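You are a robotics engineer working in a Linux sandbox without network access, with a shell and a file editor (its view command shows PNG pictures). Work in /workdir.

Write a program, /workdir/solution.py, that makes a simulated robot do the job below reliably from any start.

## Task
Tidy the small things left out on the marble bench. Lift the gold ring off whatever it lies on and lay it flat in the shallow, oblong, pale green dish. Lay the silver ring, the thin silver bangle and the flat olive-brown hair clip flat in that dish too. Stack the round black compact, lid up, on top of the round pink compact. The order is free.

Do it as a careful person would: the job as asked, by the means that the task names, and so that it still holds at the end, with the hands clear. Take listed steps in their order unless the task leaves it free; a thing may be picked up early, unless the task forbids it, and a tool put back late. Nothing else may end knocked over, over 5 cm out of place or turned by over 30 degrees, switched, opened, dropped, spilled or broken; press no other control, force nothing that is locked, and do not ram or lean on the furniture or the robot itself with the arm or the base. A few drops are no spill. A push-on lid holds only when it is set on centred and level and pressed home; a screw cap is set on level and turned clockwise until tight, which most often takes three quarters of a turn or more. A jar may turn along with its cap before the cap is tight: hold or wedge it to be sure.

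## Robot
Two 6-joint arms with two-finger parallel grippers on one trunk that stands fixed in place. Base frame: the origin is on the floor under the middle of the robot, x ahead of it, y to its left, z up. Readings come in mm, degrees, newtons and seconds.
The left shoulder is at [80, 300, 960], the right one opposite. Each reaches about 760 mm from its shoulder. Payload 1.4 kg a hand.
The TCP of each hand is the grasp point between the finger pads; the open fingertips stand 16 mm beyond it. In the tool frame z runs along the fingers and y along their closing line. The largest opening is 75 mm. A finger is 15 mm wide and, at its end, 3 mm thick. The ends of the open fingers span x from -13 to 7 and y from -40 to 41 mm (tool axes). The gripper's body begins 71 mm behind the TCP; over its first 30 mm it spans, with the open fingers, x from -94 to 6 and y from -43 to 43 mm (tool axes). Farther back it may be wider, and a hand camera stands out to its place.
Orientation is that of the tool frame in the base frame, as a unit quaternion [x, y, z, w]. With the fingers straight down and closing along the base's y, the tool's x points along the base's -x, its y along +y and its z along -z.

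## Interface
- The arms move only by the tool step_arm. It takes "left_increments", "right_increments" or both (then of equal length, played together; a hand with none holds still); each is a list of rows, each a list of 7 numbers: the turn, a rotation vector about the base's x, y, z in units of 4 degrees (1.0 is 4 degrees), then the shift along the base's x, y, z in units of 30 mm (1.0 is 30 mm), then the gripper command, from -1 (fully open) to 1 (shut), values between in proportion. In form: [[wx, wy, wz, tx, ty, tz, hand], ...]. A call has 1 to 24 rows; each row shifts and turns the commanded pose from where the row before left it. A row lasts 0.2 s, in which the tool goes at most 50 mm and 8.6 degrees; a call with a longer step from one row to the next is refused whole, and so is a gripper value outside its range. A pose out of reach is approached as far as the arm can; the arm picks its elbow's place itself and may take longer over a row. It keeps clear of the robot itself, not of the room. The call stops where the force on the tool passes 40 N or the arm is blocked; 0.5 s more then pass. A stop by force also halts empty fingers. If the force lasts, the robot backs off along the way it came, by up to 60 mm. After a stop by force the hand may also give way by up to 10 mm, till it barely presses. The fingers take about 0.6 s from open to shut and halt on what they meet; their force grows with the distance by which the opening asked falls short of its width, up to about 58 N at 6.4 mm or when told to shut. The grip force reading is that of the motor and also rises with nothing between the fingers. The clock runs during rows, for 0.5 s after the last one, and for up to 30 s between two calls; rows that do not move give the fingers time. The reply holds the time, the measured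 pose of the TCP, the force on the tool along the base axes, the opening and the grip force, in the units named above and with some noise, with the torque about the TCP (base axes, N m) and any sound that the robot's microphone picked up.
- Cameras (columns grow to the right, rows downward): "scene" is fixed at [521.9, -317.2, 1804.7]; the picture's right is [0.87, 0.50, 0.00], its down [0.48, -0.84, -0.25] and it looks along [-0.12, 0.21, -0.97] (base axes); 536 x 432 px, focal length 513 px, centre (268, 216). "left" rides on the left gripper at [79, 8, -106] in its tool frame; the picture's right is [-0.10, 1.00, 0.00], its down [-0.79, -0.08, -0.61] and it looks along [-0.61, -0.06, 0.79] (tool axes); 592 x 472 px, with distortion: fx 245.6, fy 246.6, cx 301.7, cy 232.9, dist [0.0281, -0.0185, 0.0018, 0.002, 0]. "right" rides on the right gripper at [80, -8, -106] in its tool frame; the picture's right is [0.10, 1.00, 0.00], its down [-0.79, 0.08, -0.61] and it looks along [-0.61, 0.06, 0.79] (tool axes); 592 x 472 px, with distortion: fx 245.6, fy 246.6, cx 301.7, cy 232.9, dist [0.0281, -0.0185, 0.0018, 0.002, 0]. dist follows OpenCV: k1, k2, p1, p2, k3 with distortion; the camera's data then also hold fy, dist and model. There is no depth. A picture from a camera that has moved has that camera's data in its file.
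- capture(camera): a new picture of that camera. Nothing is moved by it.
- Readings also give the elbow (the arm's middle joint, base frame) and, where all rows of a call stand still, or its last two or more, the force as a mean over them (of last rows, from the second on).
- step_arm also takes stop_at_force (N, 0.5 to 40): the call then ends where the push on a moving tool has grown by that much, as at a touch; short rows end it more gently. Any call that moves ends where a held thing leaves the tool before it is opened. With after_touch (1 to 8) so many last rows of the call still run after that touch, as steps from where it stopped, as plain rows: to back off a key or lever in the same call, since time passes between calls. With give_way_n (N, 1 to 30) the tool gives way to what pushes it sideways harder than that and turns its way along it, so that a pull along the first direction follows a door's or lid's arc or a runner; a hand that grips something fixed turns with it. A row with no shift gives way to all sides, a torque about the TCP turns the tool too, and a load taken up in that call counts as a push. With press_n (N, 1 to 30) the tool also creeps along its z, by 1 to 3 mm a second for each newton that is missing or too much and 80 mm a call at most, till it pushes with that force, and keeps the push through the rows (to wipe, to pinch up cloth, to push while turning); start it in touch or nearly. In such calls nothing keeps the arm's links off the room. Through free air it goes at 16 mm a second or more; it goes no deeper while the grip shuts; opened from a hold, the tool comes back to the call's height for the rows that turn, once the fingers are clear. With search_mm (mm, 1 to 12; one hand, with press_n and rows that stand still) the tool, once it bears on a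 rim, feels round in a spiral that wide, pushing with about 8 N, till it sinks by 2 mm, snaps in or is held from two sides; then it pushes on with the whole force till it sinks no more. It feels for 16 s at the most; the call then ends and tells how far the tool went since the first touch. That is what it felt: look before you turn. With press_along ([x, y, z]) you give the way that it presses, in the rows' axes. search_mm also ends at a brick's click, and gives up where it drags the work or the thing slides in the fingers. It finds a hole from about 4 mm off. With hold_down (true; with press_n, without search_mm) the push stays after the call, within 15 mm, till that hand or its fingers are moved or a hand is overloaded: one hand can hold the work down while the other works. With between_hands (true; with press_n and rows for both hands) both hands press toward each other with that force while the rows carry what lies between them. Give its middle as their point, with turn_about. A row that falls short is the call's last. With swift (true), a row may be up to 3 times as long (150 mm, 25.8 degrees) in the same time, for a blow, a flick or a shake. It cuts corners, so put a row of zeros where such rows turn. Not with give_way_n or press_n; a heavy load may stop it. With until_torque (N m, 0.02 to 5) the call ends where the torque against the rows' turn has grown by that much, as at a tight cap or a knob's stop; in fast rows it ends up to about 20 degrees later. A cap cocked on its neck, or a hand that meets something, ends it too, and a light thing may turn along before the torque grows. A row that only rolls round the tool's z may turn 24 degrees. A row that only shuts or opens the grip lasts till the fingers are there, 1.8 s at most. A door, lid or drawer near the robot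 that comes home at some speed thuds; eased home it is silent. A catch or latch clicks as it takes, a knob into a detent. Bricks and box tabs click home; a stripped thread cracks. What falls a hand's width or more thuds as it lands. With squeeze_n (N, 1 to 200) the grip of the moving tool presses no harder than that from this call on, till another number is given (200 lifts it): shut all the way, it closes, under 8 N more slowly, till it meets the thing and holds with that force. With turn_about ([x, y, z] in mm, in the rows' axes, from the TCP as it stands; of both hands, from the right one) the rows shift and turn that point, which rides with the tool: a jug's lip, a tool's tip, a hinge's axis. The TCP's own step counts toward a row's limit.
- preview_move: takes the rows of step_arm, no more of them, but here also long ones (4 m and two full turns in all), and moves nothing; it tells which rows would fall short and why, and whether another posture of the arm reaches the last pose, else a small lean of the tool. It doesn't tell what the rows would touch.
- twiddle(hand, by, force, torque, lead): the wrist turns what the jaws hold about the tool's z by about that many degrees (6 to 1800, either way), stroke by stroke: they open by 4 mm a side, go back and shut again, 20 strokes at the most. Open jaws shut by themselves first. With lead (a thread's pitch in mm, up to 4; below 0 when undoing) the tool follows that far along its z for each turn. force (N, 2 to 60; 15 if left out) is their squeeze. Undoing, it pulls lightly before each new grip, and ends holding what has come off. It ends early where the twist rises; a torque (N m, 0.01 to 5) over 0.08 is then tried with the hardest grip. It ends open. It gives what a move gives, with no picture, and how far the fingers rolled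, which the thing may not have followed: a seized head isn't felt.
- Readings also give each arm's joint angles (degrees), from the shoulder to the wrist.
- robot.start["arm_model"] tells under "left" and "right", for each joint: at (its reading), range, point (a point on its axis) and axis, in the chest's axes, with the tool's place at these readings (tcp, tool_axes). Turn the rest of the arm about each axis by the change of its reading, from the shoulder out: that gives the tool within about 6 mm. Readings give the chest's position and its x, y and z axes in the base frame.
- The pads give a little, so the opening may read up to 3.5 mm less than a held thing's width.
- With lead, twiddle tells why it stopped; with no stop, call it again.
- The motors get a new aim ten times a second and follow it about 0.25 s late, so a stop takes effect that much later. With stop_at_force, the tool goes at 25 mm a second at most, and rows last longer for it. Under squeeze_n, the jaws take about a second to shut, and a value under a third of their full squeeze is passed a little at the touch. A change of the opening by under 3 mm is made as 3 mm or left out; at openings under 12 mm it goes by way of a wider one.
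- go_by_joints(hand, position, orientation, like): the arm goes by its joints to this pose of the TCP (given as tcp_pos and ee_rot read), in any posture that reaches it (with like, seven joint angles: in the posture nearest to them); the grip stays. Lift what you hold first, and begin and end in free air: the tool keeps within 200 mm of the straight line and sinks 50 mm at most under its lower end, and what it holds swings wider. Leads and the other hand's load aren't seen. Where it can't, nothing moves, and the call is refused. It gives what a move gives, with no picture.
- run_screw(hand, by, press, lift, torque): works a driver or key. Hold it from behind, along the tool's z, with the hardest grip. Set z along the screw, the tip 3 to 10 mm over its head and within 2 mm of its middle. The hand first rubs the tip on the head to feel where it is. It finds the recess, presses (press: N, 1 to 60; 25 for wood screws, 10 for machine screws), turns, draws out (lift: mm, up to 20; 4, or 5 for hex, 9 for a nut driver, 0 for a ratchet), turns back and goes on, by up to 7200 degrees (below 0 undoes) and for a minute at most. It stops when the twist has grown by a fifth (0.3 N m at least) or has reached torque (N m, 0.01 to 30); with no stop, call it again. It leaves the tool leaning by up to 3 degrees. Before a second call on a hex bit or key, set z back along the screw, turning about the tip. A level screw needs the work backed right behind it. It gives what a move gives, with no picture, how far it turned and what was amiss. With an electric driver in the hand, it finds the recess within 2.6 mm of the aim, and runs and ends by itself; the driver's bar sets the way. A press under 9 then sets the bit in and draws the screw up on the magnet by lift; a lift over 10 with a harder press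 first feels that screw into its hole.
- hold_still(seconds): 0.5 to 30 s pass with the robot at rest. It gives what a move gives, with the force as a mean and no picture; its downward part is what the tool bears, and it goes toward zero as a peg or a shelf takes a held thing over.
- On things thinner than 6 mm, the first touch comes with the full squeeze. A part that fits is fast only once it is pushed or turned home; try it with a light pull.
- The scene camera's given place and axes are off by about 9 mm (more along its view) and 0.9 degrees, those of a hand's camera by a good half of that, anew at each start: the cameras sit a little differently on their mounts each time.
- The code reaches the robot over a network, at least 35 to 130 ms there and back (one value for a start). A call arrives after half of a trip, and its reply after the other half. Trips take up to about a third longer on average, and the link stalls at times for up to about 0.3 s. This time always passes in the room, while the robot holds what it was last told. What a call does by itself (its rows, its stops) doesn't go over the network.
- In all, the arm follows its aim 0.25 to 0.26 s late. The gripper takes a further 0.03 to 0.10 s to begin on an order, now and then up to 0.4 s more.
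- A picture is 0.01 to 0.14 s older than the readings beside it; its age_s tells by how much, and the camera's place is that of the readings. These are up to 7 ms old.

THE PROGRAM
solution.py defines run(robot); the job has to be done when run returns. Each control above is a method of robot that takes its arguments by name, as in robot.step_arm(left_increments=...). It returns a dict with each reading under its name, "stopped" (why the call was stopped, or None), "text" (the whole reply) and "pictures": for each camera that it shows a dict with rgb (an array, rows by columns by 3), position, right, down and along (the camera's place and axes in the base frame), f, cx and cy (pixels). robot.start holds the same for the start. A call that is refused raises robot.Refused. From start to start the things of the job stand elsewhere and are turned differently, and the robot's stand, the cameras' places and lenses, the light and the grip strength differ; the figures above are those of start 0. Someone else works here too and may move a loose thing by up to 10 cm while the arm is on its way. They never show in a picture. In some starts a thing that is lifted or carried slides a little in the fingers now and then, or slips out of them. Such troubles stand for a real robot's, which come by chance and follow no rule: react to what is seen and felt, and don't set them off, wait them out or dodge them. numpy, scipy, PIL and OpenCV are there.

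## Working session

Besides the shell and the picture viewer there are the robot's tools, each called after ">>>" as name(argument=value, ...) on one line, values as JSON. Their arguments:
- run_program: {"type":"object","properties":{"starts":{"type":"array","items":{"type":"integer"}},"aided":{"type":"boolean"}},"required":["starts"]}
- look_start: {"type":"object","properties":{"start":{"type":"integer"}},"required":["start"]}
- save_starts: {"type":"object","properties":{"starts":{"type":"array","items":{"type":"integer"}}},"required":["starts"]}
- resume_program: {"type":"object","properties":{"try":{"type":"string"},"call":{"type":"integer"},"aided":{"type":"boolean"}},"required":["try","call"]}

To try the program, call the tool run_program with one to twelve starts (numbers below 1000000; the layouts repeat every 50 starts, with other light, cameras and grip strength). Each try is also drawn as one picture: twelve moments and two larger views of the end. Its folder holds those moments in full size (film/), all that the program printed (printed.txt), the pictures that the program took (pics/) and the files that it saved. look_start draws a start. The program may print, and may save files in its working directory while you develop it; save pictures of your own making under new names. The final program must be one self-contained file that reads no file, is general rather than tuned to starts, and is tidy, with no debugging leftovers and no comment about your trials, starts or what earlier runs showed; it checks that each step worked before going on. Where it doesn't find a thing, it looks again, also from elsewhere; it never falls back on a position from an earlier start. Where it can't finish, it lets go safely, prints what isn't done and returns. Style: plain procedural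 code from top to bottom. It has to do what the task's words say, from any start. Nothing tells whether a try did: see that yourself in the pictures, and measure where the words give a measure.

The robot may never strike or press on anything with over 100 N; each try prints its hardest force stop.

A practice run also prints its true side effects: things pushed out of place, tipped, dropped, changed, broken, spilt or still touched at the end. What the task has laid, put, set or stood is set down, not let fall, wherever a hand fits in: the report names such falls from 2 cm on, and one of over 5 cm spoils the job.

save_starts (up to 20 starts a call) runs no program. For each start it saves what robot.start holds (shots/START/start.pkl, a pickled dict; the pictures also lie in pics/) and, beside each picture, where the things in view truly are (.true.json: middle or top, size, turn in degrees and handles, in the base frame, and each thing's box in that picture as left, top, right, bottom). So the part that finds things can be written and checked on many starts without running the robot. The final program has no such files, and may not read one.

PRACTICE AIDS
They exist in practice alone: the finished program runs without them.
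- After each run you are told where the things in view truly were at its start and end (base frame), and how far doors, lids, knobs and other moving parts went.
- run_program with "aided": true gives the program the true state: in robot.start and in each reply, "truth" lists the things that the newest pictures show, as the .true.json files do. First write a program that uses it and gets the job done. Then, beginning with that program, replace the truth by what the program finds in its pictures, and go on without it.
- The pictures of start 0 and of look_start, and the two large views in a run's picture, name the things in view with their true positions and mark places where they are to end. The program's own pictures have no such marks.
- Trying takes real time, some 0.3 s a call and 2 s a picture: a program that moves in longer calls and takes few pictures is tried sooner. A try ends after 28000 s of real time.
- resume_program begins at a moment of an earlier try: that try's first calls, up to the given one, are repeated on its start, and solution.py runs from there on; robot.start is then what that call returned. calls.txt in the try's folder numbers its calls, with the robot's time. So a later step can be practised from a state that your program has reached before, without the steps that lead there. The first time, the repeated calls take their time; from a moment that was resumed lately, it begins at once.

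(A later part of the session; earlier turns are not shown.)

View /workdir/v/a.png

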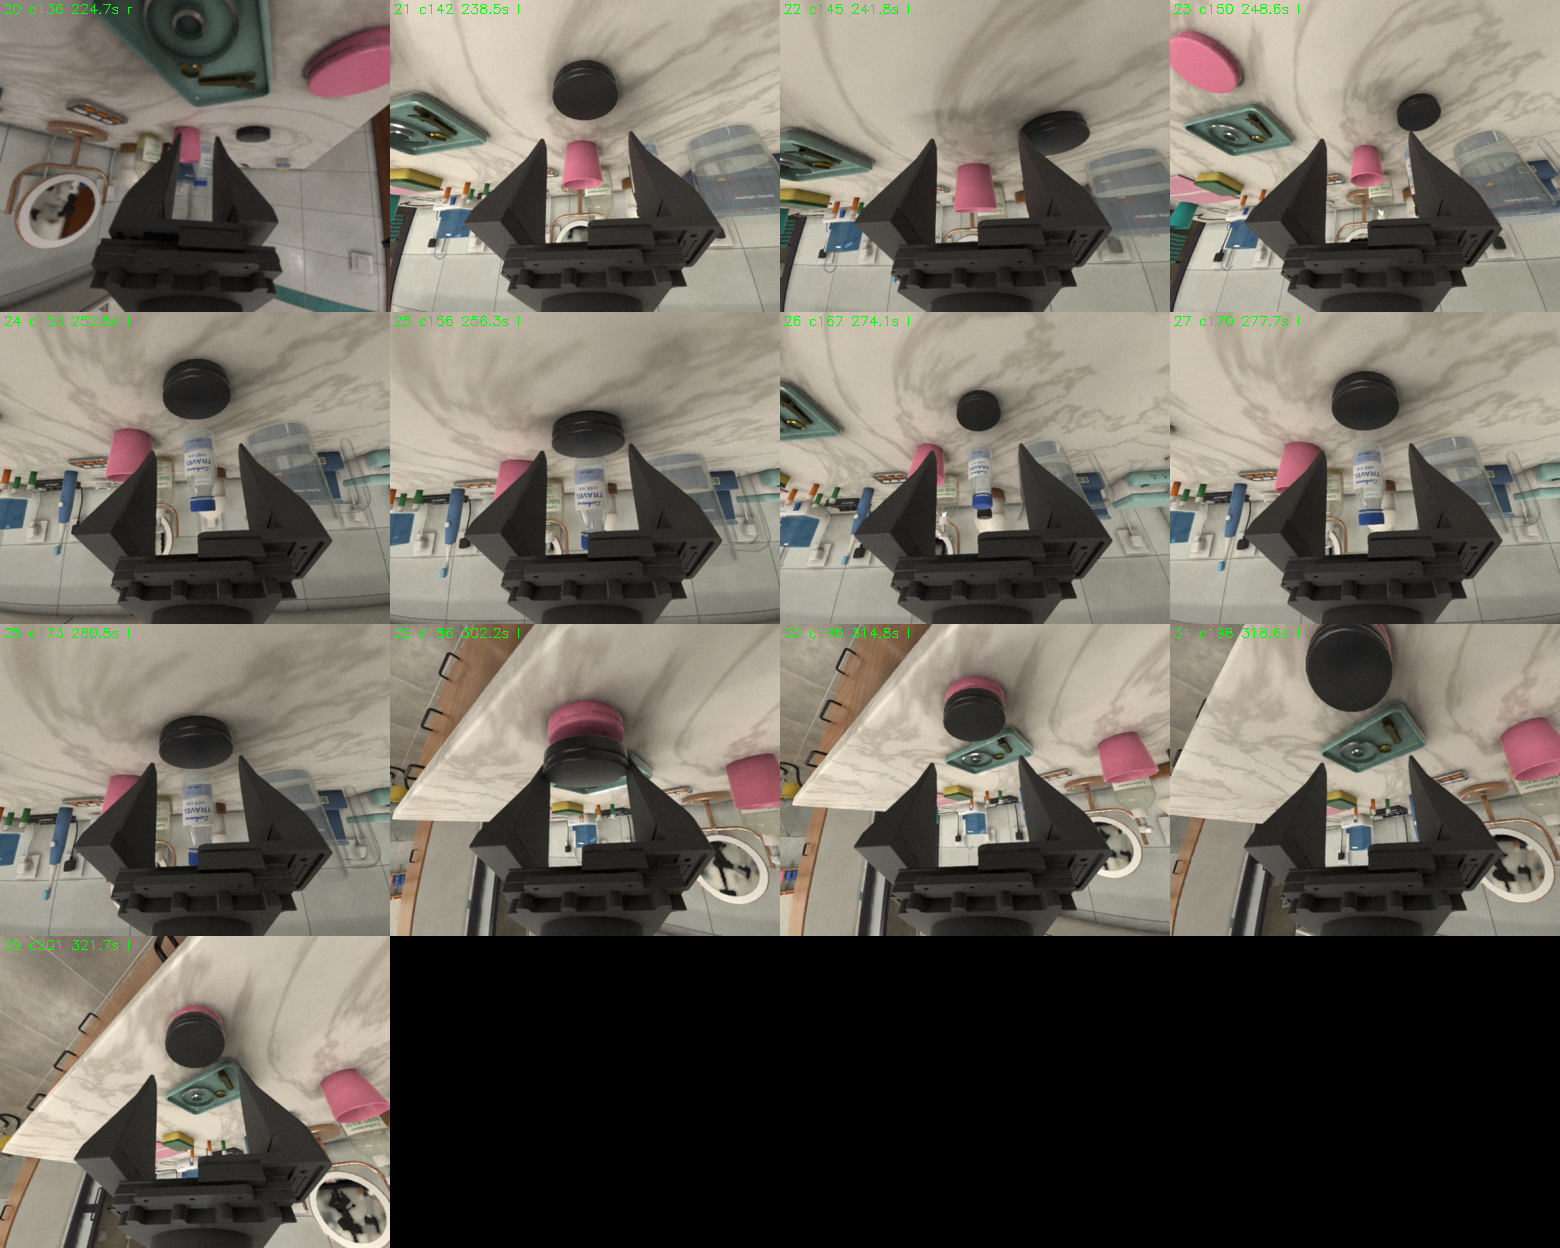

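View /workdir/v/b.png

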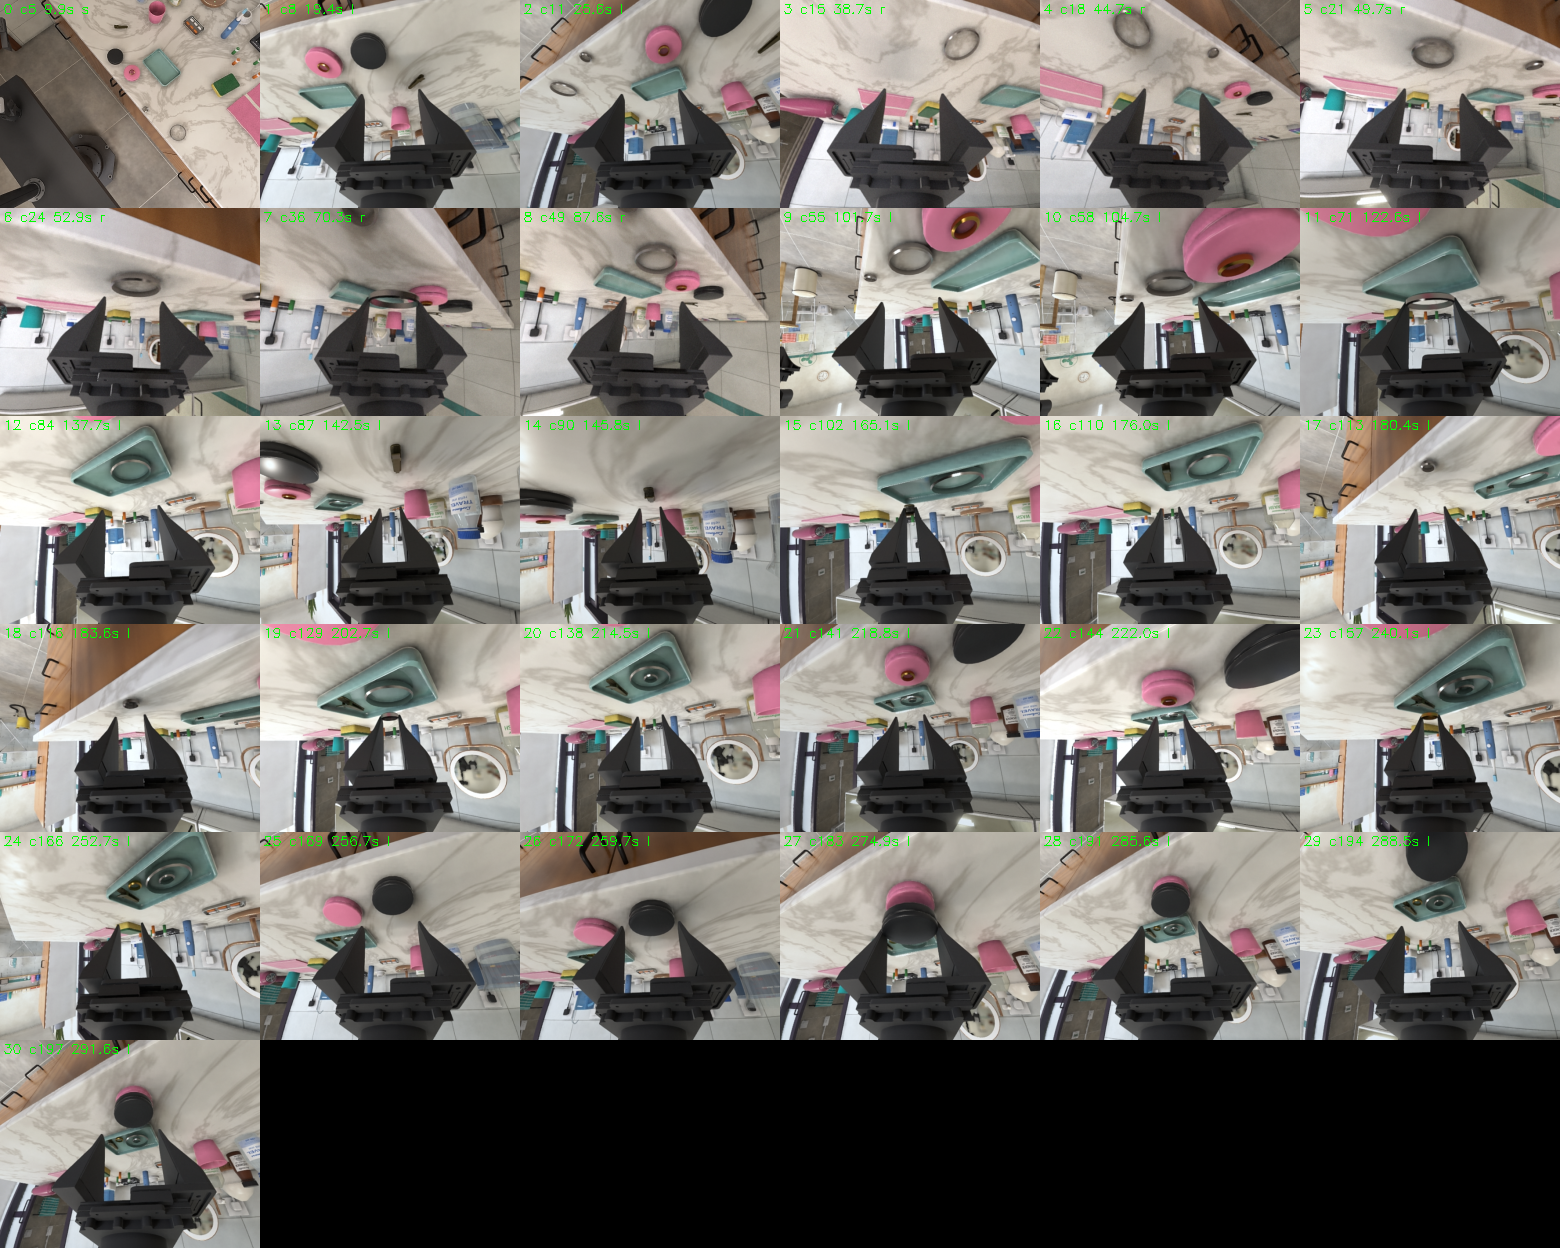

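```bash
cd /workdir && sed -n 156,186p runs/041_start21124/calls.txt | tr '\n' ';'; echo; for r in runs/041_start*; do echo -n "$r pics: "; grep -c capture $r/calls.txt; done; cp solution.py bak/final18.py; cat > /tmp/peek.py <<'EOF'
def run(robot):
    s = robot.start
    for h in ("left", "right"):
        print(h, s[h + "_tcp_pos"], "width", s[h + "_gripper_width"], "grip", s[h + "_gripper_force"], "force", s[h + "_force"])
    print(s["text"][:400])
EOF
```

```text
156 256.3 s capture;157 258.4 s step_arm;158 260.0 s step_arm;159 261.7 s step_arm;160 263.1 s step_arm;161 264.3 s step_arm;162 267.7 s step_arm;163 269.3 s step_arm;164 270.7 s step_arm;165 272.9 s step_arm;166 274.0 s hold_still;167 274.1 s capture;168 276.4 s step_arm;169 277.5 s hold_still;170 277.7 s capture;171 279.6 s step_arm;172 280.7 s hold_still;173 280.8 s capture;174 282.6 s step_arm;175 284.0 s step_arm;176 285.7 s step_arm;177 287.3 s step_arm;178 288.9 s step_arm;179 290.4 s step_arm;180 291.4 s step_arm;181 293.4 s step_arm;182 294.5 s step_arm;183 297.7 s step_arm;184 300.9 s step_arm;185 302.1 s hold_still;186 302.2 s capture;
runs/041_start20043 pics: 27
runs/041_start20149 pics: 28
runs/041_start20241 pics: 27
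runs/041_start20326 pics: 27
runs/041_start20412 pics: 27
runs/041_start20519 pics: 31
runs/041_start20637 pics: 27
runs/041_start20704 pics: 28
runs/041_start20810 pics: 27
runs/041_start20917 pics: 27
runs/041_start21047 pics: 27
runs/041_start21124 pics: 33
```

```bash
cd /workdir && cp /tmp/peek.py solution.py
```

```text
(no output)
```

>>> resume_program(try="041_start21124", call=162)

```text
start 21124: the program ran to its end; ended at 268 s after 0 calls; force stops 0; side effects: none; picture: runs/042_start21124/film.png
truly, at the start (base frame, mm): gold ring middle [450.0, 30.0, 871.0], turned -90.0 degrees; jewellery dish top [565.0, -30.0, 854.0], turned -90.0 degrees; silver ring middle [414.0, -48.0, 853.0], turned -14.0 degrees; bangle middle [465.0, -191.0, 854.0], turned 65.0 degrees; hair clip middle [441.0, 262.0, 854.0], turned -99.0 degrees; powder compact middle [560.0, 210.0, 855.0], turned -99.0 degrees; powder compact middle [450.0, 30.0, 855.0], turned -90.0 degrees; compact lid middle [450.0, 30.0, 865.0], turned to -0.0 degrees (shut 0.0, open 115.0); hair clip jaw middle [441.0, 259.0, 857.0], turned to -0.0 degrees (shut 0.0, open 28.0); jewellery dish middle [565.0, -30.0, 858.0], turned -90.0 degrees; compact lid middle [560.0, 210.0, 865.0], turned to -0.0 degrees (shut 0.0, open 115.0)
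truly, at the end (base frame, mm): gold ring middle [587.0, -17.0, 857.0], turned -73.0 degrees; jewellery dish top [565.0, -30.0, 854.0], turned -90.0 degrees; silver ring middle [565.0, -59.0, 857.0], turned -17.0 degrees; bangle middle [565.0, -56.0, 858.0], turned 91.0 degrees; hair clip middle [560.0, 12.0, 858.0], turned 169.0 degrees; powder compact middle [593.0, 285.0, 855.0], turned -90.0 degrees; powder compact middle [450.0, 31.0, 855.0], turned -90.0 degrees; compact lid middle [593.0, 285.0, 865.0], turned to -0.0 degrees (shut 0.0, open 115.0); mixing cup middle [700.0, 170.0, 885.0], turned -90.0 degrees; measuring jug middle [730.0, 430.0, 922.0], turned 110.0 degrees; hair clip jaw middle [558.0, 12.0, 861.0], turned to -0.0 degrees (shut 0.0, open 28.0); compact lid middle [450.0, 31.0, 865.0], turned to -0.0 degrees (shut 0.0, open 115.0); jewellery dish middle [565.0, -30.0, 858.0], turned -90.0 degrees; vitamin caplet middle [793.0, 30.0, 857.0], turned -90.0 degrees; tablet dish middle [805.0, 30.0, 855.0], turned -90.0 degrees; Sunday lid middle [497.0, 596.0, 876.0], turned to -0.0 degrees (shut 0.0, open 120.0)
truly, parts that move: compact lid turns from 0 (shut) to 115 (open) degrees: -0 at the start, -0 to -0 on the way, -0 at the end; hair clip jaw turns from 0 (shut) to 28 (open) degrees: -0 at the start, -0 to -0 on the way, -0 at the end; compact lid turns from 0 (shut) to 115 (open) degrees: -0 at the start, -0 to -0 on the way, -0 at the end; compact lid turns from 0 (shut) to 115 (open) degrees: -0 at the start, -0 to -0 on the way, -0 at the end; Sunday lid turns from 0 (shut) to 120 (open) degrees: -0 at the start, -0 to -0 on the way, -0 at the end; Saturday lid turns from 0 (shut) to 120 (open) degrees: -0 at the start, -0 to -0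 on the way, -0 at the end; compact lid turns from 0 (shut) to 115 (open) degrees: -0 at the start, -0 to -0 on the way, -0 at the end; compact lid turns from 0 (shut) to 115 (open) degrees: -0 at the start, -0 to -0 on the way, -0 at the end
left [602.8, 283.8, 889.6] width 32.8 grip 0.0 force [-3.3, 0.7, -1.2]
right [185.3, -493.7, 999.1] width 75.0 grip 0.1 force [-0.3, 0.3, 0.1]
t: 267.7
left_tcp_pos: [602.8, 283.8, 889.6]
left_ee_rot: [0.007, 0.96, 0.017, 0.279]
left_force: [-3.3, 0.7, -1.2]
left_torque: [0.01, -0.07, 0.04]
left_gripper_width: 32.8
left_gripper_force: 0.0
left_joint angles: [2.5, 43.5, 0.0, 68.3, 35.8, 92.9, 0.9]
left_elbow: [262.0, 290.9, 1150.9]
right_tcp_pos: [185.3, -493.7, 999.1]
right_ee_rot: [0.471, 0.866, -0.08, 0.151]
right_force: [-0.3, 0.3, 0.
```

```bash
cd /workdir && cp bak/final18.py solution.py && cp bak/final.py bak/final15.py && cp bak/final18.py bak/final.py && md5sum solution.py
```

```text
2bf09e1ba2de624f9ba40c34abd2d626  solution.py
```

>>> run_program(starts=[31201,31355,31408,31563,31615,31772,31829,31980,32034,32188,32245,32398], aided=false)

```text
start 31201: the program ran to its end; ended at 292 s after 179 calls; force stops 0; side effects: none; picture: runs/043_start31201/film.png
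truly, at the start (base frame, mm): gold ring middle [450.0, -20.0, 871.0], turned -90.0 degrees; jewellery dish top [565.0, -80.0, 854.0], turned -90.0 degrees; silver ring middle [497.0, -194.0, 853.0], turned -50.0 degrees; bangle middle [522.0, -302.0, 854.0], turned -133.0 degrees; hair clip middle [561.0, 102.0, 854.0], turned 117.0 degrees; powder compact middle [533.0, 221.0, 855.0], turned -145.0 degrees; powder compact middle [450.0, -20.0, 855.0], turned -90.0 degrees; compact lid middle [450.0, -20.0, 865.0], turned to -0.0 degrees (shut 0.0, open 115.0); compact lid middle [533.0, 221.0, 865.0], turned to -0.0 degrees (shut 0.0, open 115.0); Sunday lid middle [497.0, 546.0, 876.0], turned to -0.0 degrees (shut 0.0, open 120.0); jewellery dish middle [565.0, -80.0, 858.0], turned -90.0 degrees; hair clip jaw middle [560.0, 104.0, 857.0], turned to -0.0 degrees (shut 0.0, open 28.0); Saturday lid middle [497.0, 581.0, 876.0], turned to -0.0 degrees (shut 0.0, open 120.0); Friday lid middle [497.0, 615.0, 876.0], turned to -0.0 degrees (shut 0.0, open 120.0); travel bottle cap middle [710.0, 230.0, 968.0], turned -80.0 degrees; Thursday lid middle [497.0, 650.0, 876.0], turned to -0.0 degrees (shut 0.0, open 120.0)
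truly, at the end (base frame, mm): gold ring middle [543.0, -61.0, 857.0], turned -90.0 degrees; jewellery dish top [565.0, -80.0, 854.0], turned -90.0 degrees; silver ring middle [565.0, -111.0, 857.0], turned -43.0 degrees; bangle middle [564.0, -108.0, 858.0], turned -81.0 degrees; hair clip middle [555.0, -37.0, 858.0], turned 159.0 degrees; powder compact middle [449.0, -20.0, 873.0], turned -174.0 degrees; powder compact middle [451.0, -18.0, 855.0], turned -90.0 degrees; Sunday lid middle [497.0, 546.0, 876.0], turned to -0.0 degrees (shut 0.0, open 120.0); Saturday lid middle [497.0, 581.0, 876.0], turned to -0.0 degrees (shut 0.0, open 120.0); weekly pill organiser middle [500.0, 650.0, 862.0], turned -90.0 degrees
truly, parts that move: compact lid turns from 0 (shut) to 115 (open) degrees: -0 at the start, -0 to -0 on the way, -0 at the end; compact lid turns from 0 (shut) to 115 (open) degrees: -0 at the start, -0 to -0 on the way, -0 at the end; Sunday lid turns from 0 (shut) to 120 (open) degrees: -0 at the start, -0 to -0 on the way, -0 at the end; hair clip jaw turns from 0 (shut) to 28 (open) degrees: -0 at the start, -0 to -0 on the way, -0 at the end; Saturday lid turns from 0 (shut) to 120 (open) degrees: -0 at the start, -0 to -0 on the way, -0 at the end; Friday lid turns from 0 (shut) to 120 (open) degrees: -0 at the start, -0 to -0 on the way, -0 at the end; Thursday lid turns from 0 (shut) to 120 (open) degrees: -0 at the start, -0 to -0 on the way, -0 at the end; compact lid turns from 0 (shut) to 115 (open) degrees: -0 at the start, -0 to -0 on the way, -0 at the end
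All five things are in their places.

start 31355: the program ran to its end; ended at 291 s after 182 calls; force stops 0; side effects: none; picture: runs/043_start31355/film.png
truly, at the start (base frame, mm): gold ring middle [450.0, 30.0, 871.0], turned -90.0 degrees; jewellery dish top [565.0, -30.0, 854.0], turned -90.0 degrees; silver ring middle [451.0, -58.0, 853.0], turned -93.0 degrees; bangle middle [523.0, -317.0, 854.0], turned -127.0 degrees; hair clip middle [553.0, 135.0, 854.0], turned 85.0 degrees; powder compact middle [441.0, 248.0, 855.0], turned -67.0 degrees; powder compact middle [450.0, 30.0, 855.0], turned -90.0 degrees; compact lid middle [450.0, 30.0, 865.0], turned to -0.0 degrees (shut 0.0, open 115.0); compact lid middle [441.0, 248.0, 865.0], turned to -0.0 degrees (shut 0.0, open 115.0); jewellery dish middle [565.0, -30.0, 858.0], turned -90.0 degrees; sponge middle [720.0, -260.0, 866.0]; hair clip jaw middle [553.0, 138.0, 857.0], turned to -0.0 degrees (shut 0.0, open 28.0); face cloth middle [757.0, -442.0, 853.0], its own corners [[658.0, -338.0, 853.0], [652.0, -536.0, 853.0], [851.0, -542.0, 853.0], [857.0, -345.0, 853.0]], 100% lying open; dental drawer middle [567.0, -615.0, 697.0], slid to 0.0 (shut 0.0, open 336.0); rechargeable battery middle [822.0, -212.0, 875.0], turned 50.0 degrees
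truly, at the end (base frame, mm): gold ring middle [548.0, 19.0, 857.0], turned -130.0 degrees; jewellery dish top [565.0, -30.0, 854.0], turned -90.0 degrees; silver ring middle [564.0, -61.0, 857.0], turned -100.0 degrees; bangle middle [566.0, -57.0, 858.0], turned -82.0 degrees; hair clip middle [563.0, 3.0, 858.0], turned 30.0 degrees; powder compact middle [448.0, 27.0, 873.0], turned -87.0 degrees; powder compact middle [450.0, 28.0, 855.0], turned -90.0 degrees
truly, parts that move: compact lid turns from 0 (shut) to 115 (open) degrees: -0 at the start, -0 to -0 on the way, -0 at the end; compact lid turns from 0 (shut) to 115 (open) degrees: -0 at the start, -0 to -0 on the way, -0 at the end; hair clip jaw turns from 0 (shut) to 28 (open) degrees: -0 at the start, -0 to -0 on the way, -0 at the end; dental drawer slides from 0 (shut) to 336 (open) mm: 0 at the start, 0 to 0 on the way, 0 at the end; compact lid turns from 0 (shut) to 115 (open) degrees: -0 at the start, -0 to -0 on the way, -0 at the end; hand wash bottle pump slides from 0 (shut) to 12 (open) mm: -0 at the start, -0 to -0 on the way, -0 at the end; electric toothbrush button slides from 0 (shut) to 2 (open) mm: -0 at the start, -0 to -0 on the way, -0 at the end; Sunday lid turns from 0 (shut) to 120 (open) degrees: -0 at the start, -0 to -0 on the way, -0 at the end
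All five things are in their places.

start 31408: the program ran to its end; ended at 332 s after 209 calls; force stops 0; side effects: none; picture: runs/043_start31408/film.png
truly, at the start (base frame, mm): gold ring middle [450.0, 30.0, 871.0], turned -90.0 degrees; jewellery dish top [565.0, -30.0, 854.0], turned -90.0 degrees; silver ring middle [458.0, -182.0, 853.0], turned 64.0 degrees; bangle middle [601.0, -273.0, 854.0], turned 93.0 degrees; hair clip middle [449.0, 235.0, 854.0], turned -42.0 degrees; powder compact middle [561.0, 236.0, 855.0], turned 19.0 degrees; powder compact middle [450.0, 30.0, 855.0], turned -90.0 degrees; compact lid middle [450.0, 30.0, 865.0], turned to -0.0 degrees (shut 0.0, open 115.0); hair clip jaw middle [451.0, 233.0, 857.0], turned to -0.0 degrees (shut 0.0, open 28.0); compact lid middle [561.0, 236.0, 865.0], turned to -0.0 degrees (shut 0.0, open 115.0); jewellery dish middle [565.0, -30.0, 858.0], turned -90.0 degrees
truly, at the end (base frame, mm): gold ring middle [591.0, -11.0, 857.0], turned -89.0 degrees; jewellery dish top [566.0, -30.0, 854.0], turned -90.0 degrees; silver ring middle [566.0, -55.0, 857.0], turned 73.0 degrees; bangle middle [560.0, -54.0, 858.0], turned 134.0 degrees; hair clip middle [560.0, 15.0, 858.0], turned -1.0 degrees; powder compact middle [448.0, 31.0, 873.0], turned -12.0 degrees; powder compact middle [450.0, 31.0, 855.0], turned -90.0 degrees
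truly, parts that move: compact lid turns from 0 (shut) to 115 (open) degrees: -0 at the start, -0 to -0 on the way, -0 at the end; hair clip jaw turns from 0 (shut) to 28 (open) degrees: -0 at the start, -0 to -0 on the way, -0 at the end; compact lid turns from 0 (shut) to 115 (open) degrees: -0 at the start, -0 to -0 on the way, -0 at the end; compact lid turns from 0 (shut) to 115 (open) degrees: -0 at the start, -0 to -0 on the way, -0 at the end; Sunday lid turns from 0 (shut) to 120 (open) degrees: -0 at the start, -0 to -0 on the way, -0 at the end; hand wash bottle pump slides from 0 (shut) to 12 (open) mm: -0 at the start, -0 to -0 on the way, -0 at the end; electric toothbrush button slides from 0 (shut) to 2 (open) mm: -0 at the start, -0 to -0 on the way, -0 at the end; Saturday lid turns from 0 (shut) to 120 (open) degrees: -0 at the start, -0 to -0 on the way, -0 at the end
All five things are in their places.

start 31563: the program ran to its end; ended at 274 s after 168 calls; force stops 0; side effects: none; picture: runs/043_start31563/film.png
truly, at the start (base frame, mm): gold ring middle [450.0, 80.0, 871.0], turned -90.0 degrees; jewellery dish top [565.0, 20.0, 854.0], turned -90.0 degrees; silver ring middle [524.0, -139.0, 853.0], turned -90.0 degrees; bangle middle [601.0, -195.0, 854.0], turned 145.0 degrees; hair clip middle [473.0, 264.0, 854.0], turned 70.0 degrees; powder compact middle [555.0, 225.0, 855.0], turned 168.0 degrees; powder compact middle [450.0, 80.0, 855.0], turned -90.0 degrees; compact lid middle [450.0, 80.0, 865.0], turned to -0.0 degrees (shut 0.0, open 115.0); hair clip jaw middle [474.0, 266.0, 857.0], turned to -0.0 degrees (shut 0.0, open 28.0); compact lid middle [555.0, 225.0, 865.0], turned to -0.0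 degrees (shut 0.0, open 115.0); sponge middle [720.0, -210.0, 866.0]; jewellery dish middle [565.0, 20.0, 858.0], turned -90.0 degrees; dental drawer middle [567.0, -565.0, 697.0], slid to 0.0 (shut 0.0, open 336.0); face cloth middle [757.0, -392.0, 853.0], its own corners [[658.0, -288.0, 853.0], [652.0, -486.0, 853.0], [851.0, -492.0, 853.0], [857.0, -295.0, 853.0]], 100% lying open; mixing cup middle [700.0, 220.0, 885.0], turned -90.0 degrees
truly, at the end (base frame, mm): gold ring middle [537.0, 39.0, 857.0], turned -71.0 degrees; jewellery dish top [565.0, 20.0, 854.0], turned -90.0 degrees; silver ring middle [567.0, -2.0, 857.0], turned -78.0 degrees; bangle middle [567.0, -5.0, 858.0], turned -176.0 degrees; hair clip middle [563.0, 65.0, 858.0], turned -8.0 degrees; powder compact middle [450.0, 80.0, 873.0], turned 147.0 degrees; powder compact middle [452.0, 80.0, 855.0], turned -90.0 degrees
truly, parts that move: compact lid turns from 0 (shut) to 115 (open) degrees: -0 at the start, -0 to -0 on the way, -0 at the end; hair clip jaw turns from 0 (shut) to 28 (open) degrees: -0 at the start, -0 to -0 on the way, -0 at the end; compact lid turns from 0 (shut) to 115 (open) degrees: -0 at the start, -0 to -0 on the way, -0 at the end; dental drawer slides from 0 (shut) to 336 (open) mm: 0 at the start, 0 to 0 on the way, 0 at the end; Sunday lid turns from 0 (shut) to 120 (open) degrees: -0 at the start, -0 to -0 on the way, -0 at the end; compact lid turns from 0 (shut) to 115 (open) degrees: -0 at the start, -0 to -0 on the way, -0 at the end; hand wash bottle pump slides from 0 (shut) to 12 (open) mm: -0 at the start, -0 to -0 on the way, -0 at the end; Saturday lid turns from 0 (shut) to 120 (open) degrees: -0 at the start, -0 to -0 on the way, -0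 at the end
All five things are in their places.

start 31615: the program ran to its end; ended at 290 s after 183 calls; force stops 0; side effects: none; picture: runs/043_start31615/film.png
truly, at the start (base frame, mm): gold ring middle [450.0, 30.0, 871.0], turned -90.0 degrees; jewellery dish top [565.0, -30.0, 854.0], turned -90.0 degrees; silver ring middle [399.0, -127.0, 853.0], turned -91.0 degrees; bangle middle [535.0, -257.0, 854.0], turned 5.0 degrees; hair clip middle [465.0, 250.0, 854.0], turned 90.0 degrees; powder compact middle [543.0, 234.0, 855.0], turned 45.0 degrees; powder compact middle [450.0, 30.0, 855.0], turned -90.0 degrees; compact lid middle [450.0, 30.0, 865.0], turned to -0.0 degrees (shut 0.0, open 115.0); hair clip jaw middle [465.0, 253.0, 857.0], turned to -0.0 degrees (shut 0.0, open 28.0); compact lid middle [543.0, 234.0, 865.0], turned to -0.0 degrees (shut 0.0, open 115.0); jewellery dish middle [565.0, -30.0, 858.0], turned -90.0 degrees
truly, at the end (base frame, mm): gold ring middle [588.0, -12.0, 857.0], turned -73.0 degrees; jewellery dish top [565.0, -30.0, 854.0], turned -90.0 degrees; silver ring middle [562.0, -61.0, 857.0], turned -92.0 degrees; bangle middle [564.0, -57.0, 858.0], turned 44.0 degrees; hair clip middle [557.0, 14.0, 858.0], turned -179.0 degrees; powder compact middle [448.0, 31.0, 873.0], turned 12.0 degrees; powder compact middle [451.0, 30.0, 855.0], turned -90.0 degrees; Sunday lid middle [497.0, 596.0, 876.0], turned to -0.0 degrees (shut 0.0, open 120.0); Saturday lid middle [497.0, 631.0, 876.0], turned to -0.0 degrees (shut 0.0, open 120.0); weekly pill organiser middle [500.0, 700.0, 862.0], turned -90.0 degrees
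truly, parts that move: compact lid turns from 0 (shut) to 115 (open) degrees: -0 at the start, -0 to -0 on the way, -0 at the end; hair clip jaw turns from 0 (shut) to 28 (open) degrees: -0 at the start, -0 to -0 on the way, -0 at the end; compact lid turns from 0 (shut) to 115 (open) degrees: -0 at the start, -0 to -0 on the way, -0 at the end; compact lid turns from 0 (shut) to 115 (open) degrees: -0 at the start, -0 to -0 on the way, -0 at the end; Sunday lid turns from 0 (shut) to 120 (open) degrees: -0 at the start, -0 to -0 on the way, -0 at the end; Saturday lid turns from 0 (shut) to 120 (open) degrees: -0 at the start, -0 to -0 on the way, -0 at the end; Friday lid turns from 0 (shut) to 120 (open) degrees: -0 at the start, -0 to -0 on the way, -0 at the end; Thursday lid turns from 0 (shut) to 120 (open) degrees: -0 at the start, -0 to -0 on the way, -0 at the end
All five things are in their places.

start 31772: the program ran to its end; ended at 284 s after 170 calls; force stops 0; side effects: none; picture: runs/043_start31772/film.png
truly, at the start (base frame, mm): gold ring middle [450.0, 80.0, 871.0], turned -90.0 degrees; jewellery dish top [565.0, 20.0, 854.0], turned -90.0 degrees; silver ring middle [455.0, -140.0, 853.0], turned -130.0 degrees; bangle middle [529.0, -203.0, 854.0], turned 30.0 degrees; hair clip middle [479.0, 190.0, 854.0], turned -146.0 degrees; powder compact middle [564.0, 292.0, 855.0], turned 19.0 degrees; powder compact middle [450.0, 80.0, 855.0], turned -90.0 degrees; compact lid middle [450.0, 80.0, 865.0], turned to -0.0 degrees (shut 0.0, open 115.0); hair clip jaw middle [477.0, 189.0, 857.0], turned to -0.0 degrees (shut 0.0, open 28.0); sponge middle [720.0, -210.0, 866.0]; compact lid middle [564.0, 292.0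, 865.0], turned to -0.0 degrees (shut 0.0, open 115.0); jewellery dish middle [565.0, 20.0, 858.0], turned -90.0 degrees; dental drawer middle [567.0, -565.0, 697.0], slid to 0.0 (shut 0.0, open 336.0); face cloth middle [757.0, -392.0, 853.0], its own corners [[658.0, -288.0, 853.0], [652.0, -486.0, 853.0], [851.0, -492.0, 853.0], [857.0, -295.0, 853.0]], 100% lying open; mixing cup middle [700.0, 220.0, 885.0], turned -90.0 degrees; rechargeable battery middle [822.0, -162.0, 875.0], turned 50.0 degrees
truly, at the end (base frame, mm): gold ring middle [541.0, 41.0, 857.0], turned -72.0 degrees; jewellery dish top [565.0, 20.0, 854.0], turned -90.0 degrees; silver ring middle [562.0, -6.0, 857.0], turned -122.0 degrees; bangle middle [565.0, -7.0, 858.0], turned 67.0 degrees; hair clip middle [568.0, 66.0, 858.0], turned 175.0 degrees; powder compact middle [453.0, 80.0, 873.0], turned -10.0 degrees; powder compact middle [453.0, 80.0, 855.0], turned -90.0 degrees; Sunday lid middle [497.0, 646.0, 876.0], turned to -0.0 degrees (shut 0.0, open 120.0); weekly pill organiser middle [500.0, 750.0, 862.0], turned -90.0 degrees
truly, parts that move: compact lid turns from 0 (shut) to 115 (open) degrees: -0 at the start, -0 to -0 on the way, -0 at the end; hair clip jaw turns from 0 (shut) to 28 (open) degrees: -0 at the start, -0 to -0 on the way, -0 at the end; compact lid turns from 0 (shut) to 115 (open) degrees: -0 at the start, -0 to -0 on the way, 0 at the end; dental drawer slides from 0 (shut) to 336 (open) mm: 0 at the start, 0 to 0 on the way, 0 at the end; Sunday lid turns from 0 (shut) to 120 (open) degrees: -0 at the start, -0 to -0 on the way, -0 at the end; compact lid turns from 0 (shut) to 115 (open) degrees: -0 at the start, -0 to -0 on the way, -0 at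 the end; hand wash bottle pump slides from 0 (shut) to 12 (open) mm: -0 at the start, -0 to -0 on the way, -0 at the end; Saturday lid turns from 0 (shut) to 120 (open) degrees: -0 at the start, -0 to -0 on the way, -0 at the end
All five things are in their places.

start 31829: the program ran to its end; ended at 316 s after 191 calls; force stops 0; side effects: none; picture: runs/043_start31829/film.png
truly, at the start (base frame, mm): gold ring middle [450.0, 30.0, 871.0], turned -90.0 degrees; jewellery dish top [565.0, -30.0, 854.0], turned -90.0 degrees; silver ring middle [579.0, -173.0, 853.0], turned 47.0 degrees; bangle middle [493.0, -270.0, 854.0], turned -63.0 degrees; hair clip middle [441.0, 217.0, 854.0], turned -96.0 degrees; powder compact middle [537.0, 210.0, 855.0], turned -35.0 degrees; powder compact middle [450.0, 30.0, 855.0], turned -90.0 degrees; compact lid middle [450.0, 30.0, 865.0], turned to -0.0 degrees (shut 0.0, open 115.0); hair clip jaw middle [441.0, 214.0, 857.0], turned to -0.0 degrees (shut 0.0, open 28.0); jewellery dish middle [565.0, -30.0, 858.0], turned -90.0 degrees; sponge middle [720.0, -260.0, 866.0]; compact lid middle [537.0, 210.0, 865.0], turned to -0.0 degrees (shut 0.0, open 115.0); face cloth middle [757.0, -442.0, 853.0], its own corners [[658.0, -338.0, 853.0], [652.0, -536.0, 853.0], [851.0, -542.0, 853.0], [857.0, -345.0, 853.0]], 100% lying open; dental drawer middle [567.0, -615.0, 697.0], slid to 0.0 (shut 0.0, open 336.0)
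truly, at the end (base frame, mm): gold ring middle [593.0, -10.0, 857.0], turned -89.0 degrees; jewellery dish top [566.0, -30.0, 854.0], turned -90.0 degrees; silver ring middle [567.0, -56.0, 857.0], turned 62.0 degrees; bangle middle [565.0, -56.0, 858.0], turned -24.0 degrees; hair clip middle [566.0, 16.0, 858.0], turned 2.0 degrees; powder compact middle [448.0, 33.0, 873.0], turned -58.0 degrees; powder compact middle [450.0, 34.0, 855.0], turned -89.0 degrees; Sunday lid middle [497.0, 596.0, 876.0], turned to -0.0 degrees (shut 0.0, open 120.0); Saturday lid middle [497.0, 631.0, 876.0], turned to -0.0 degrees (shut 0.0, open 120.0); Friday lid middle [497.0, 665.0, 876.0], turned to -0.0 degrees (shut 0.0, open 120.0); weekly pill organiser middle [500.0, 700.0, 862.0], turned -90.0 degrees
truly, parts that move: compact lid turns from 0 (shut) to 115 (open) degrees: -0 at the start, -0 to -0 on the way, -0 at the end; hair clip jaw turns from 0 (shut) to 28 (open) degrees: -0 at the start, -0 to -0 on the way, -0 at the end; compact lid turns from 0 (shut) to 115 (open) degrees: -0 at the start, -0 to -0 on the way, -0 at the end; dental drawer slides from 0 (shut) to 336 (open) mm: 0 at the start, 0 to 0 on the way, 0 at the end; compact lid turns from 0 (shut) to 115 (open) degrees: -0 at the start, -0 to -0 on the way, -0 at the end; Sunday lid turns from 0 (shut) to 120 (open) degrees: -0 at the start, -0 to -0 on the way, -0 at the end; Saturday lid turns from 0 (shut) to 120 (open) degrees: -0 at the start, -0 to -0 on the way, -0 at the end; Friday lid turns from 0 (shut) to 120 (open) degrees: -0 at the start, -0 to -0 on the way, -0 at the end
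All five things are in their places.

start 31980: the program ran to its end; ended at 326 s after 192 calls; force stops 0; side effects: none; picture: runs/043_start31980/film.png
truly, at the start (base frame, mm): gold ring middle [400.0, -20.0, 871.0], turned -90.0 degrees; jewellery dish top [515.0, -80.0, 854.0], turned -90.0 degrees; silver ring middle [341.0, -170.0, 853.0], turned 179.0 degrees; bangle middle [481.0, -338.0, 854.0], turned -17.0 degrees; hair clip middle [396.0, 160.0, 854.0], turned -77.0 degrees; powder compact middle [518.0, 66.0, 855.0], turned 101.0 degrees; powder compact middle [400.0, -20.0, 855.0], turned -90.0 degrees; hair clip jaw middle [397.0, 157.0, 857.0], turned to -0.0 degrees (shut 0.0, open 28.0); compact lid middle [400.0, -20.0, 865.0], turned to -0.0 degrees (shut 0.0, open 115.0); jewellery dish middle [515.0, -80.0, 858.0], turned -90.0 degrees; Sunday lid middle [447.0, 546.0, 876.0], turned to -0.0 degrees (shut 0.0, open 120.0); Saturday lid middle [447.0, 581.0, 876.0], turned to -0.0 degrees (shut 0.0, open 120.0); compact lid middle [518.0, 66.0, 865.0], turned to -0.0 degrees (shut 0.0, open 115.0); travel bottle cap middle [660.0, 230.0, 968.0], turned -80.0 degrees; Friday lid middle [447.0, 615.0, 876.0], turned to -0.0 degrees (shut 0.0, open 120.0); travel bottle middle [660.0, 230.0, 911.0], turned -80.0 degrees
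truly, at the end (base frame, mm): gold ring middle [533.0, -62.0, 857.0], turned -73.0 degrees; jewellery dish top [515.0, -80.0, 854.0], turned -90.0 degrees; silver ring middle [510.0, -109.0, 857.0], turned -156.0 degrees; bangle middle [512.0, -107.0, 858.0], turned 29.0 degrees; hair clip middle [510.0, -32.0, 858.0], turned -6.0 degrees; powder compact middle [402.0, -22.0, 873.0], turned 103.0 degrees; powder compact middle [401.0, -20.0, 855.0], turned -90.0 degrees
truly, parts that move: hair clip jaw turns from 0 (shut) to 28 (open) degrees: -0 at the start, -0 to -0 on the way, -0 at the end; compact lid turns from 0 (shut) to 115 (open) degrees: -0 at the start, -0 to -0 on the way, -0 at the end; Sunday lid turns from 0 (shut) to 120 (open) degrees: -0 at the start, -0 to -0 on the way, -0 at the end; Saturday lid turns from 0 (shut) to 120 (open) degrees: -0 at the start, -0 to -0 on the way, -0 at the end; compact lid turns from 0 (shut) to 115 (open) degrees: -0 at the start, -0 to -0 on the way, -0 at the end; Friday lid turns from 0 (shut) to 120 (open) degrees: -0 at the start, -0 to -0 on the way, -0 at the end; compact lid turns from 0 (shut) to 115 (open) degrees: -0 at the start, -0 to -0 on the way, -0 at the end; Thursday lid turns from 0 (shut) to 120 (open) degrees: -0 at the start, -0 to -0 on the way, -0 at the end
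All five things are in their places.

start 32034: the program ran to its end; ended at 281 s after 175 calls; force stops 0; side effects: none; picture: runs/043_start32034/film.png
truly, at the start (base frame, mm): gold ring middle [450.0, 80.0, 871.0], turned -90.0 degrees; jewellery dish top [565.0, 20.0, 854.0], turned -90.0 degrees; silver ring middle [392.0, -116.0, 853.0], turned -64.0 degrees; bangle middle [549.0, -185.0, 854.0], turned 156.0 degrees; hair clip middle [431.0, 242.0, 854.0], turned 159.0 degrees; powder compact middle [512.0, 285.0, 855.0], turned 95.0 degrees; powder compact middle [450.0, 80.0, 855.0], turned -90.0 degrees; hair clip jaw middle [429.0, 243.0, 857.0], turned to -0.0 degrees (shut 0.0, open 28.0); compact lid middle [450.0, 80.0, 865.0], turned to -0.0 degrees (shut 0.0, open 115.0); compact lid middle [512.0, 285.0, 865.0], turned to -0.0 degrees (shut 0.0, open 115.0); sponge middle [720.0, -210.0, 866.0]; dental drawer middle [567.0, -565.0, 697.0], slid to 0.0 (shut 0.0, open 336.0); jewellery dish middle [565.0, 20.0, 858.0], turned -90.0 degrees; face cloth middle [757.0, -392.0, 853.0], its own corners [[658.0, -288.0, 853.0], [652.0, -486.0, 853.0], [851.0, -492.0, 853.0], [857.0, -295.0, 853.0]], 100% lying open; mixing cup middle [700.0, 220.0, 885.0], turned -90.0 degrees
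truly, at the end (base frame, mm): gold ring middle [550.0, 45.0, 857.0], turned -152.0 degrees; jewellery dish top [565.0, 20.0, 854.0], turned -90.0 degrees; silver ring middle [566.0, 0.0, 857.0], turned -50.0 degrees; bangle middle [566.0, -3.0, 858.0], turned -165.0 degrees; hair clip middle [564.0, 67.0, 858.0], turned 173.0 degrees; powder compact middle [451.0, 80.0, 873.0], turned 64.0 degrees; powder compact middle [453.0, 81.0, 855.0], turned -90.0 degrees
truly, parts that move: hair clip jaw turns from 0 (shut) to 28 (open) degrees: -0 at the start, -0 to -0 on the way, -0 at the end; compact lid turns from 0 (shut) to 115 (open) degrees: -0 at the start, -0 to -0 on the way, -0 at the end; compact lid turns from 0 (shut) to 115 (open) degrees: -0 at the start, -0 to -0 on the way, -0 at the end; dental drawer slides from 0 (shut) to 336 (open) mm: 0 at the start, 0 to 0 on the way, 0 at the end; Sunday lid turns from 0 (shut) to 120 (open) degrees: -0 at the start, -0 to -0 on the way, -0 at the end; compact lid turns from 0 (shut) to 115 (open) degrees: -0 at the start, -0 to -0 on the way, -0 at the end; electric toothbrush button slides from 0 (shut) to 2 (open) mm: -0 at the start, -0 to -0 on the way, -0 at the end; Saturday lid turns from 0 (shut) to 120 (open) degrees: -0 at the start, -0 to -0 on the way, -0 at the end
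All five things are in their places.

start 32188: the program ran to its end; ended at 281 s after 175 calls; force stops 0; side effects: none; picture: runs/043_start32188/film.png
truly, at the start (base frame, mm): gold ring middle [400.0, 80.0, 871.0], turned -90.0 degrees; jewellery dish top [515.0, 20.0, 854.0], turned -90.0 degrees; silver ring middle [426.0, -5.0, 853.0], turned -36.0 degrees; bangle middle [488.0, -259.0, 854.0], turned 29.0 degrees; hair clip middle [373.0, 265.0, 854.0], turned 9.0 degrees; powder compact middle [488.0, 217.0, 855.0], turned -101.0 degrees; powder compact middle [400.0, 80.0, 855.0], turned -90.0 degrees; hair clip jaw middle [376.0, 265.0, 857.0], turned to -0.0 degrees (shut 0.0, open 28.0); compact lid middle [400.0, 80.0, 865.0], turned to -0.0 degrees (shut 0.0, open 115.0); compact lid middle [488.0, 217.0, 865.0], turned to -0.0 degrees (shut 0.0, open 115.0); jewellery dish middle [515.0, 20.0, 858.0], turned -90.0 degrees; mixing cup middle [650.0, 220.0, 885.0], turned -90.0 degrees; travel bottle cap middle [660.0, 330.0, 968.0], turned -80.0 degrees; travel bottle middle [660.0, 330.0, 911.0], turned -80.0 degrees
truly, at the end (base frame, mm): gold ring middle [533.0, 39.0, 857.0], turned -76.0 degrees; jewellery dish top [515.0, 20.0, 854.0], turned -90.0 degrees; silver ring middle [507.0, -12.0, 857.0], turned -37.0 degrees; bangle middle [512.0, -7.0, 858.0], turned 76.0 degrees; hair clip middle [512.0, 64.0, 858.0], turned 3.0 degrees; powder compact middle [399.0, 82.0, 873.0], turned -124.0 degrees; powder compact middle [400.0, 81.0, 855.0], turned -90.0 degrees
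truly, parts that move: hair clip jaw turns from 0 (shut) to 28 (open) degrees: -0 at the start, -0 to -0 on the way, -0 at the end; compact lid turns from 0 (shut) to 115 (open) degrees: -0 at the start, -0 to -0 on the way, -0 at the end; compact lid turns from 0 (shut) to 115 (open) degrees: -0 at the start, -0 to -0 on the way, -0 at the end; compact lid turns from 0 (shut) to 115 (open) degrees: -0 at the start, -0 to -0 on the way, -0 at the end; hand wash bottle pump slides from 0 (shut) to 12 (open) mm: -0 at the start, -0 to -0 on the way, -0 at the end; dental drawer slides from 0 (shut) to 336 (open) mm: 0 at the start, 0 to 0 on the way, 0 at the end; electric toothbrush button slides from 0 (shut) to 2 (open) mm: -0 at the start, -0 to -0 on the way, -0 at the end; Sunday lid turns from 0 (shut) to 120 (open) degrees: -0 at the start, -0 to -0 on the way, -0 at the end
All five things are in their places.

start 32245: the program ran to its end; ended at 265 s after 167 calls; force stops 0; side effects: none; picture: runs/043_start32245/film.png
truly, at the start (base frame, mm): gold ring middle [450.0, 80.0, 871.0], turned -90.0 degrees; jewellery dish top [565.0, 20.0, 854.0], turned -90.0 degrees; silver ring middle [412.0, -56.0, 853.0], turned -67.0 degrees; bangle middle [546.0, -173.0, 854.0], turned -158.0 degrees; hair clip middle [451.0, 258.0, 854.0], turned -136.0 degrees; powder compact middle [608.0, 209.0, 855.0], turned -3.0 degrees; powder compact middle [450.0, 80.0, 855.0], turned -90.0 degrees; compact lid middle [450.0, 80.0, 865.0], turned to -0.0 degrees (shut 0.0, open 115.0); hair clip jaw middle [449.0, 256.0, 857.0], turned to -0.0 degrees (shut 0.0, open 28.0); jewellery dish middle [565.0, 20.0, 858.0], turned -90.0 degrees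; compact lid middle [608.0, 209.0, 865.0], turned to -0.0 degrees (shut 0.0, open 115.0); mixing cup middle [700.0, 220.0, 885.0], turned -90.0 degrees
truly, at the end (base frame, mm): gold ring middle [541.0, 42.0, 857.0], turned -71.0 degrees; jewellery dish top [565.0, 20.0, 854.0], turned -90.0 degrees; silver ring middle [564.0, -12.0, 857.0], turned -72.0 degrees; bangle middle [561.0, -9.0, 858.0], turned -129.0 degrees; hair clip middle [568.0, 67.0, 858.0], turned 174.0 degrees; powder compact middle [450.0, 79.0, 873.0], turned -22.0 degrees; powder compact middle [451.0, 79.0, 855.0], turned -90.0 degrees
truly, parts that move: compact lid turns from 0 (shut) to 115 (open) degrees: -0 at the start, -0 to -0 on the way, -0 at the end; hair clip jaw turns from 0 (shut) to 28 (open) degrees: -0 at the start, -0 to -0 on the way, -0 at the end; compact lid turns from 0 (shut) to 115 (open) degrees: -0 at the start, -0 to -0 on the way, -0 at the end; compact lid turns from 0 (shut) to 115 (open) degrees: -0 at the start, -0 to -0 on the way, -0 at the end; hand wash bottle pump slides from 0 (shut) to 12 (open) mm: -0 at the start, -0 to -0 on the way, -0 at the end; dental drawer slides from 0 (shut) to 336 (open) mm: 0 at the start, 0 to 0 on the way, 0 at the end; electric toothbrush button slides from 0 (shut) to 2 (open) mm: -0 at the start, -0 to -0 on the way, -0 at the end; Sunday lid turns from 0 (shut) to 120 (open) degrees: -0 at the start, -0 to -0 on the way, -0 at the end
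All five things are in their places.

start 32398: the program ran to its end; ended at 296 s after 184 calls; force stops 0; side effects: none; picture: runs/043_start32398/film.png
truly, at the start (base frame, mm): gold ring middle [450.0, 30.0, 871.0], turned -90.0 degrees; jewellery dish top [565.0, -30.0, 854.0], turned -90.0 degrees; silver ring middle [543.0, -130.0, 853.0], turned 5.0 degrees; bangle middle [570.0, -263.0, 854.0], turned 43.0 degrees; hair clip middle [491.0, 211.0, 854.0], turned 165.0 degrees; powder compact middle [595.0, 108.0, 855.0], turned -36.0 degrees; powder compact middle [450.0, 30.0, 855.0], turned -90.0 degrees; compact lid middle [450.0, 30.0, 865.0], turned to -0.0 degrees (shut 0.0, open 115.0); hair clip jaw middle [488.0, 212.0, 857.0], turned to -0.0 degrees (shut 0.0, open 28.0); jewellery dish middle [565.0, -30.0, 858.0], turned -90.0 degrees; compact lid middle [595.0, 108.0, 865.0], turned to -0.0 degrees (shut 0.0, open 115.0)
truly, at the end (base frame, mm): gold ring middle [584.0, -10.0, 857.0], turned -72.0 degrees; jewellery dish top [565.0, -30.0, 854.0], turned -90.0 degrees; silver ring middle [566.0, -58.0, 857.0], turned -15.0 degrees; bangle middle [563.0, -56.0, 858.0], turned 80.0 degrees; hair clip middle [557.0, 15.0, 858.0], turned 180.0 degrees; powder compact middle [447.0, 29.0, 873.0], turned -60.0 degrees; powder compact middle [450.0, 30.0, 855.0], turned -90.0 degrees
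truly, parts that move: compact lid turns from 0 (shut) to 115 (open) degrees: -0 at the start, -0 to -0 on the way, -0 at the end; hair clip jaw turns from 0 (shut) to 28 (open) degrees: -0 at the start, -0 to -0 on the way, -0 at the end; compact lid turns from 0 (shut) to 115 (open) degrees: -0 at the start, -0 to -0 on the way, -0 at the end; hand wash bottle pump slides from 0 (shut) to 12 (open) mm: -0 at the start, -0 to -0 on the way, -0 at the end; Sunday lid turns from 0 (shut) to 120 (open) degrees: -0 at the start, -0 to -0 on the way, -0 at the end; Saturday lid turns from 0 (shut) to 120 (open) degrees: -0 at the start, -0 to -0 on the way, -0 at the end; Friday lid turns from 0 (shut) to 120 (open) degrees: -0 at the start, -0 to -0 on the way, -0 at the end; compact lid turns from 0 (shut) to 115 (open) degrees: -0 at the start, -0 to -0 on the way, -0 at the end
All five things are in their places.
```

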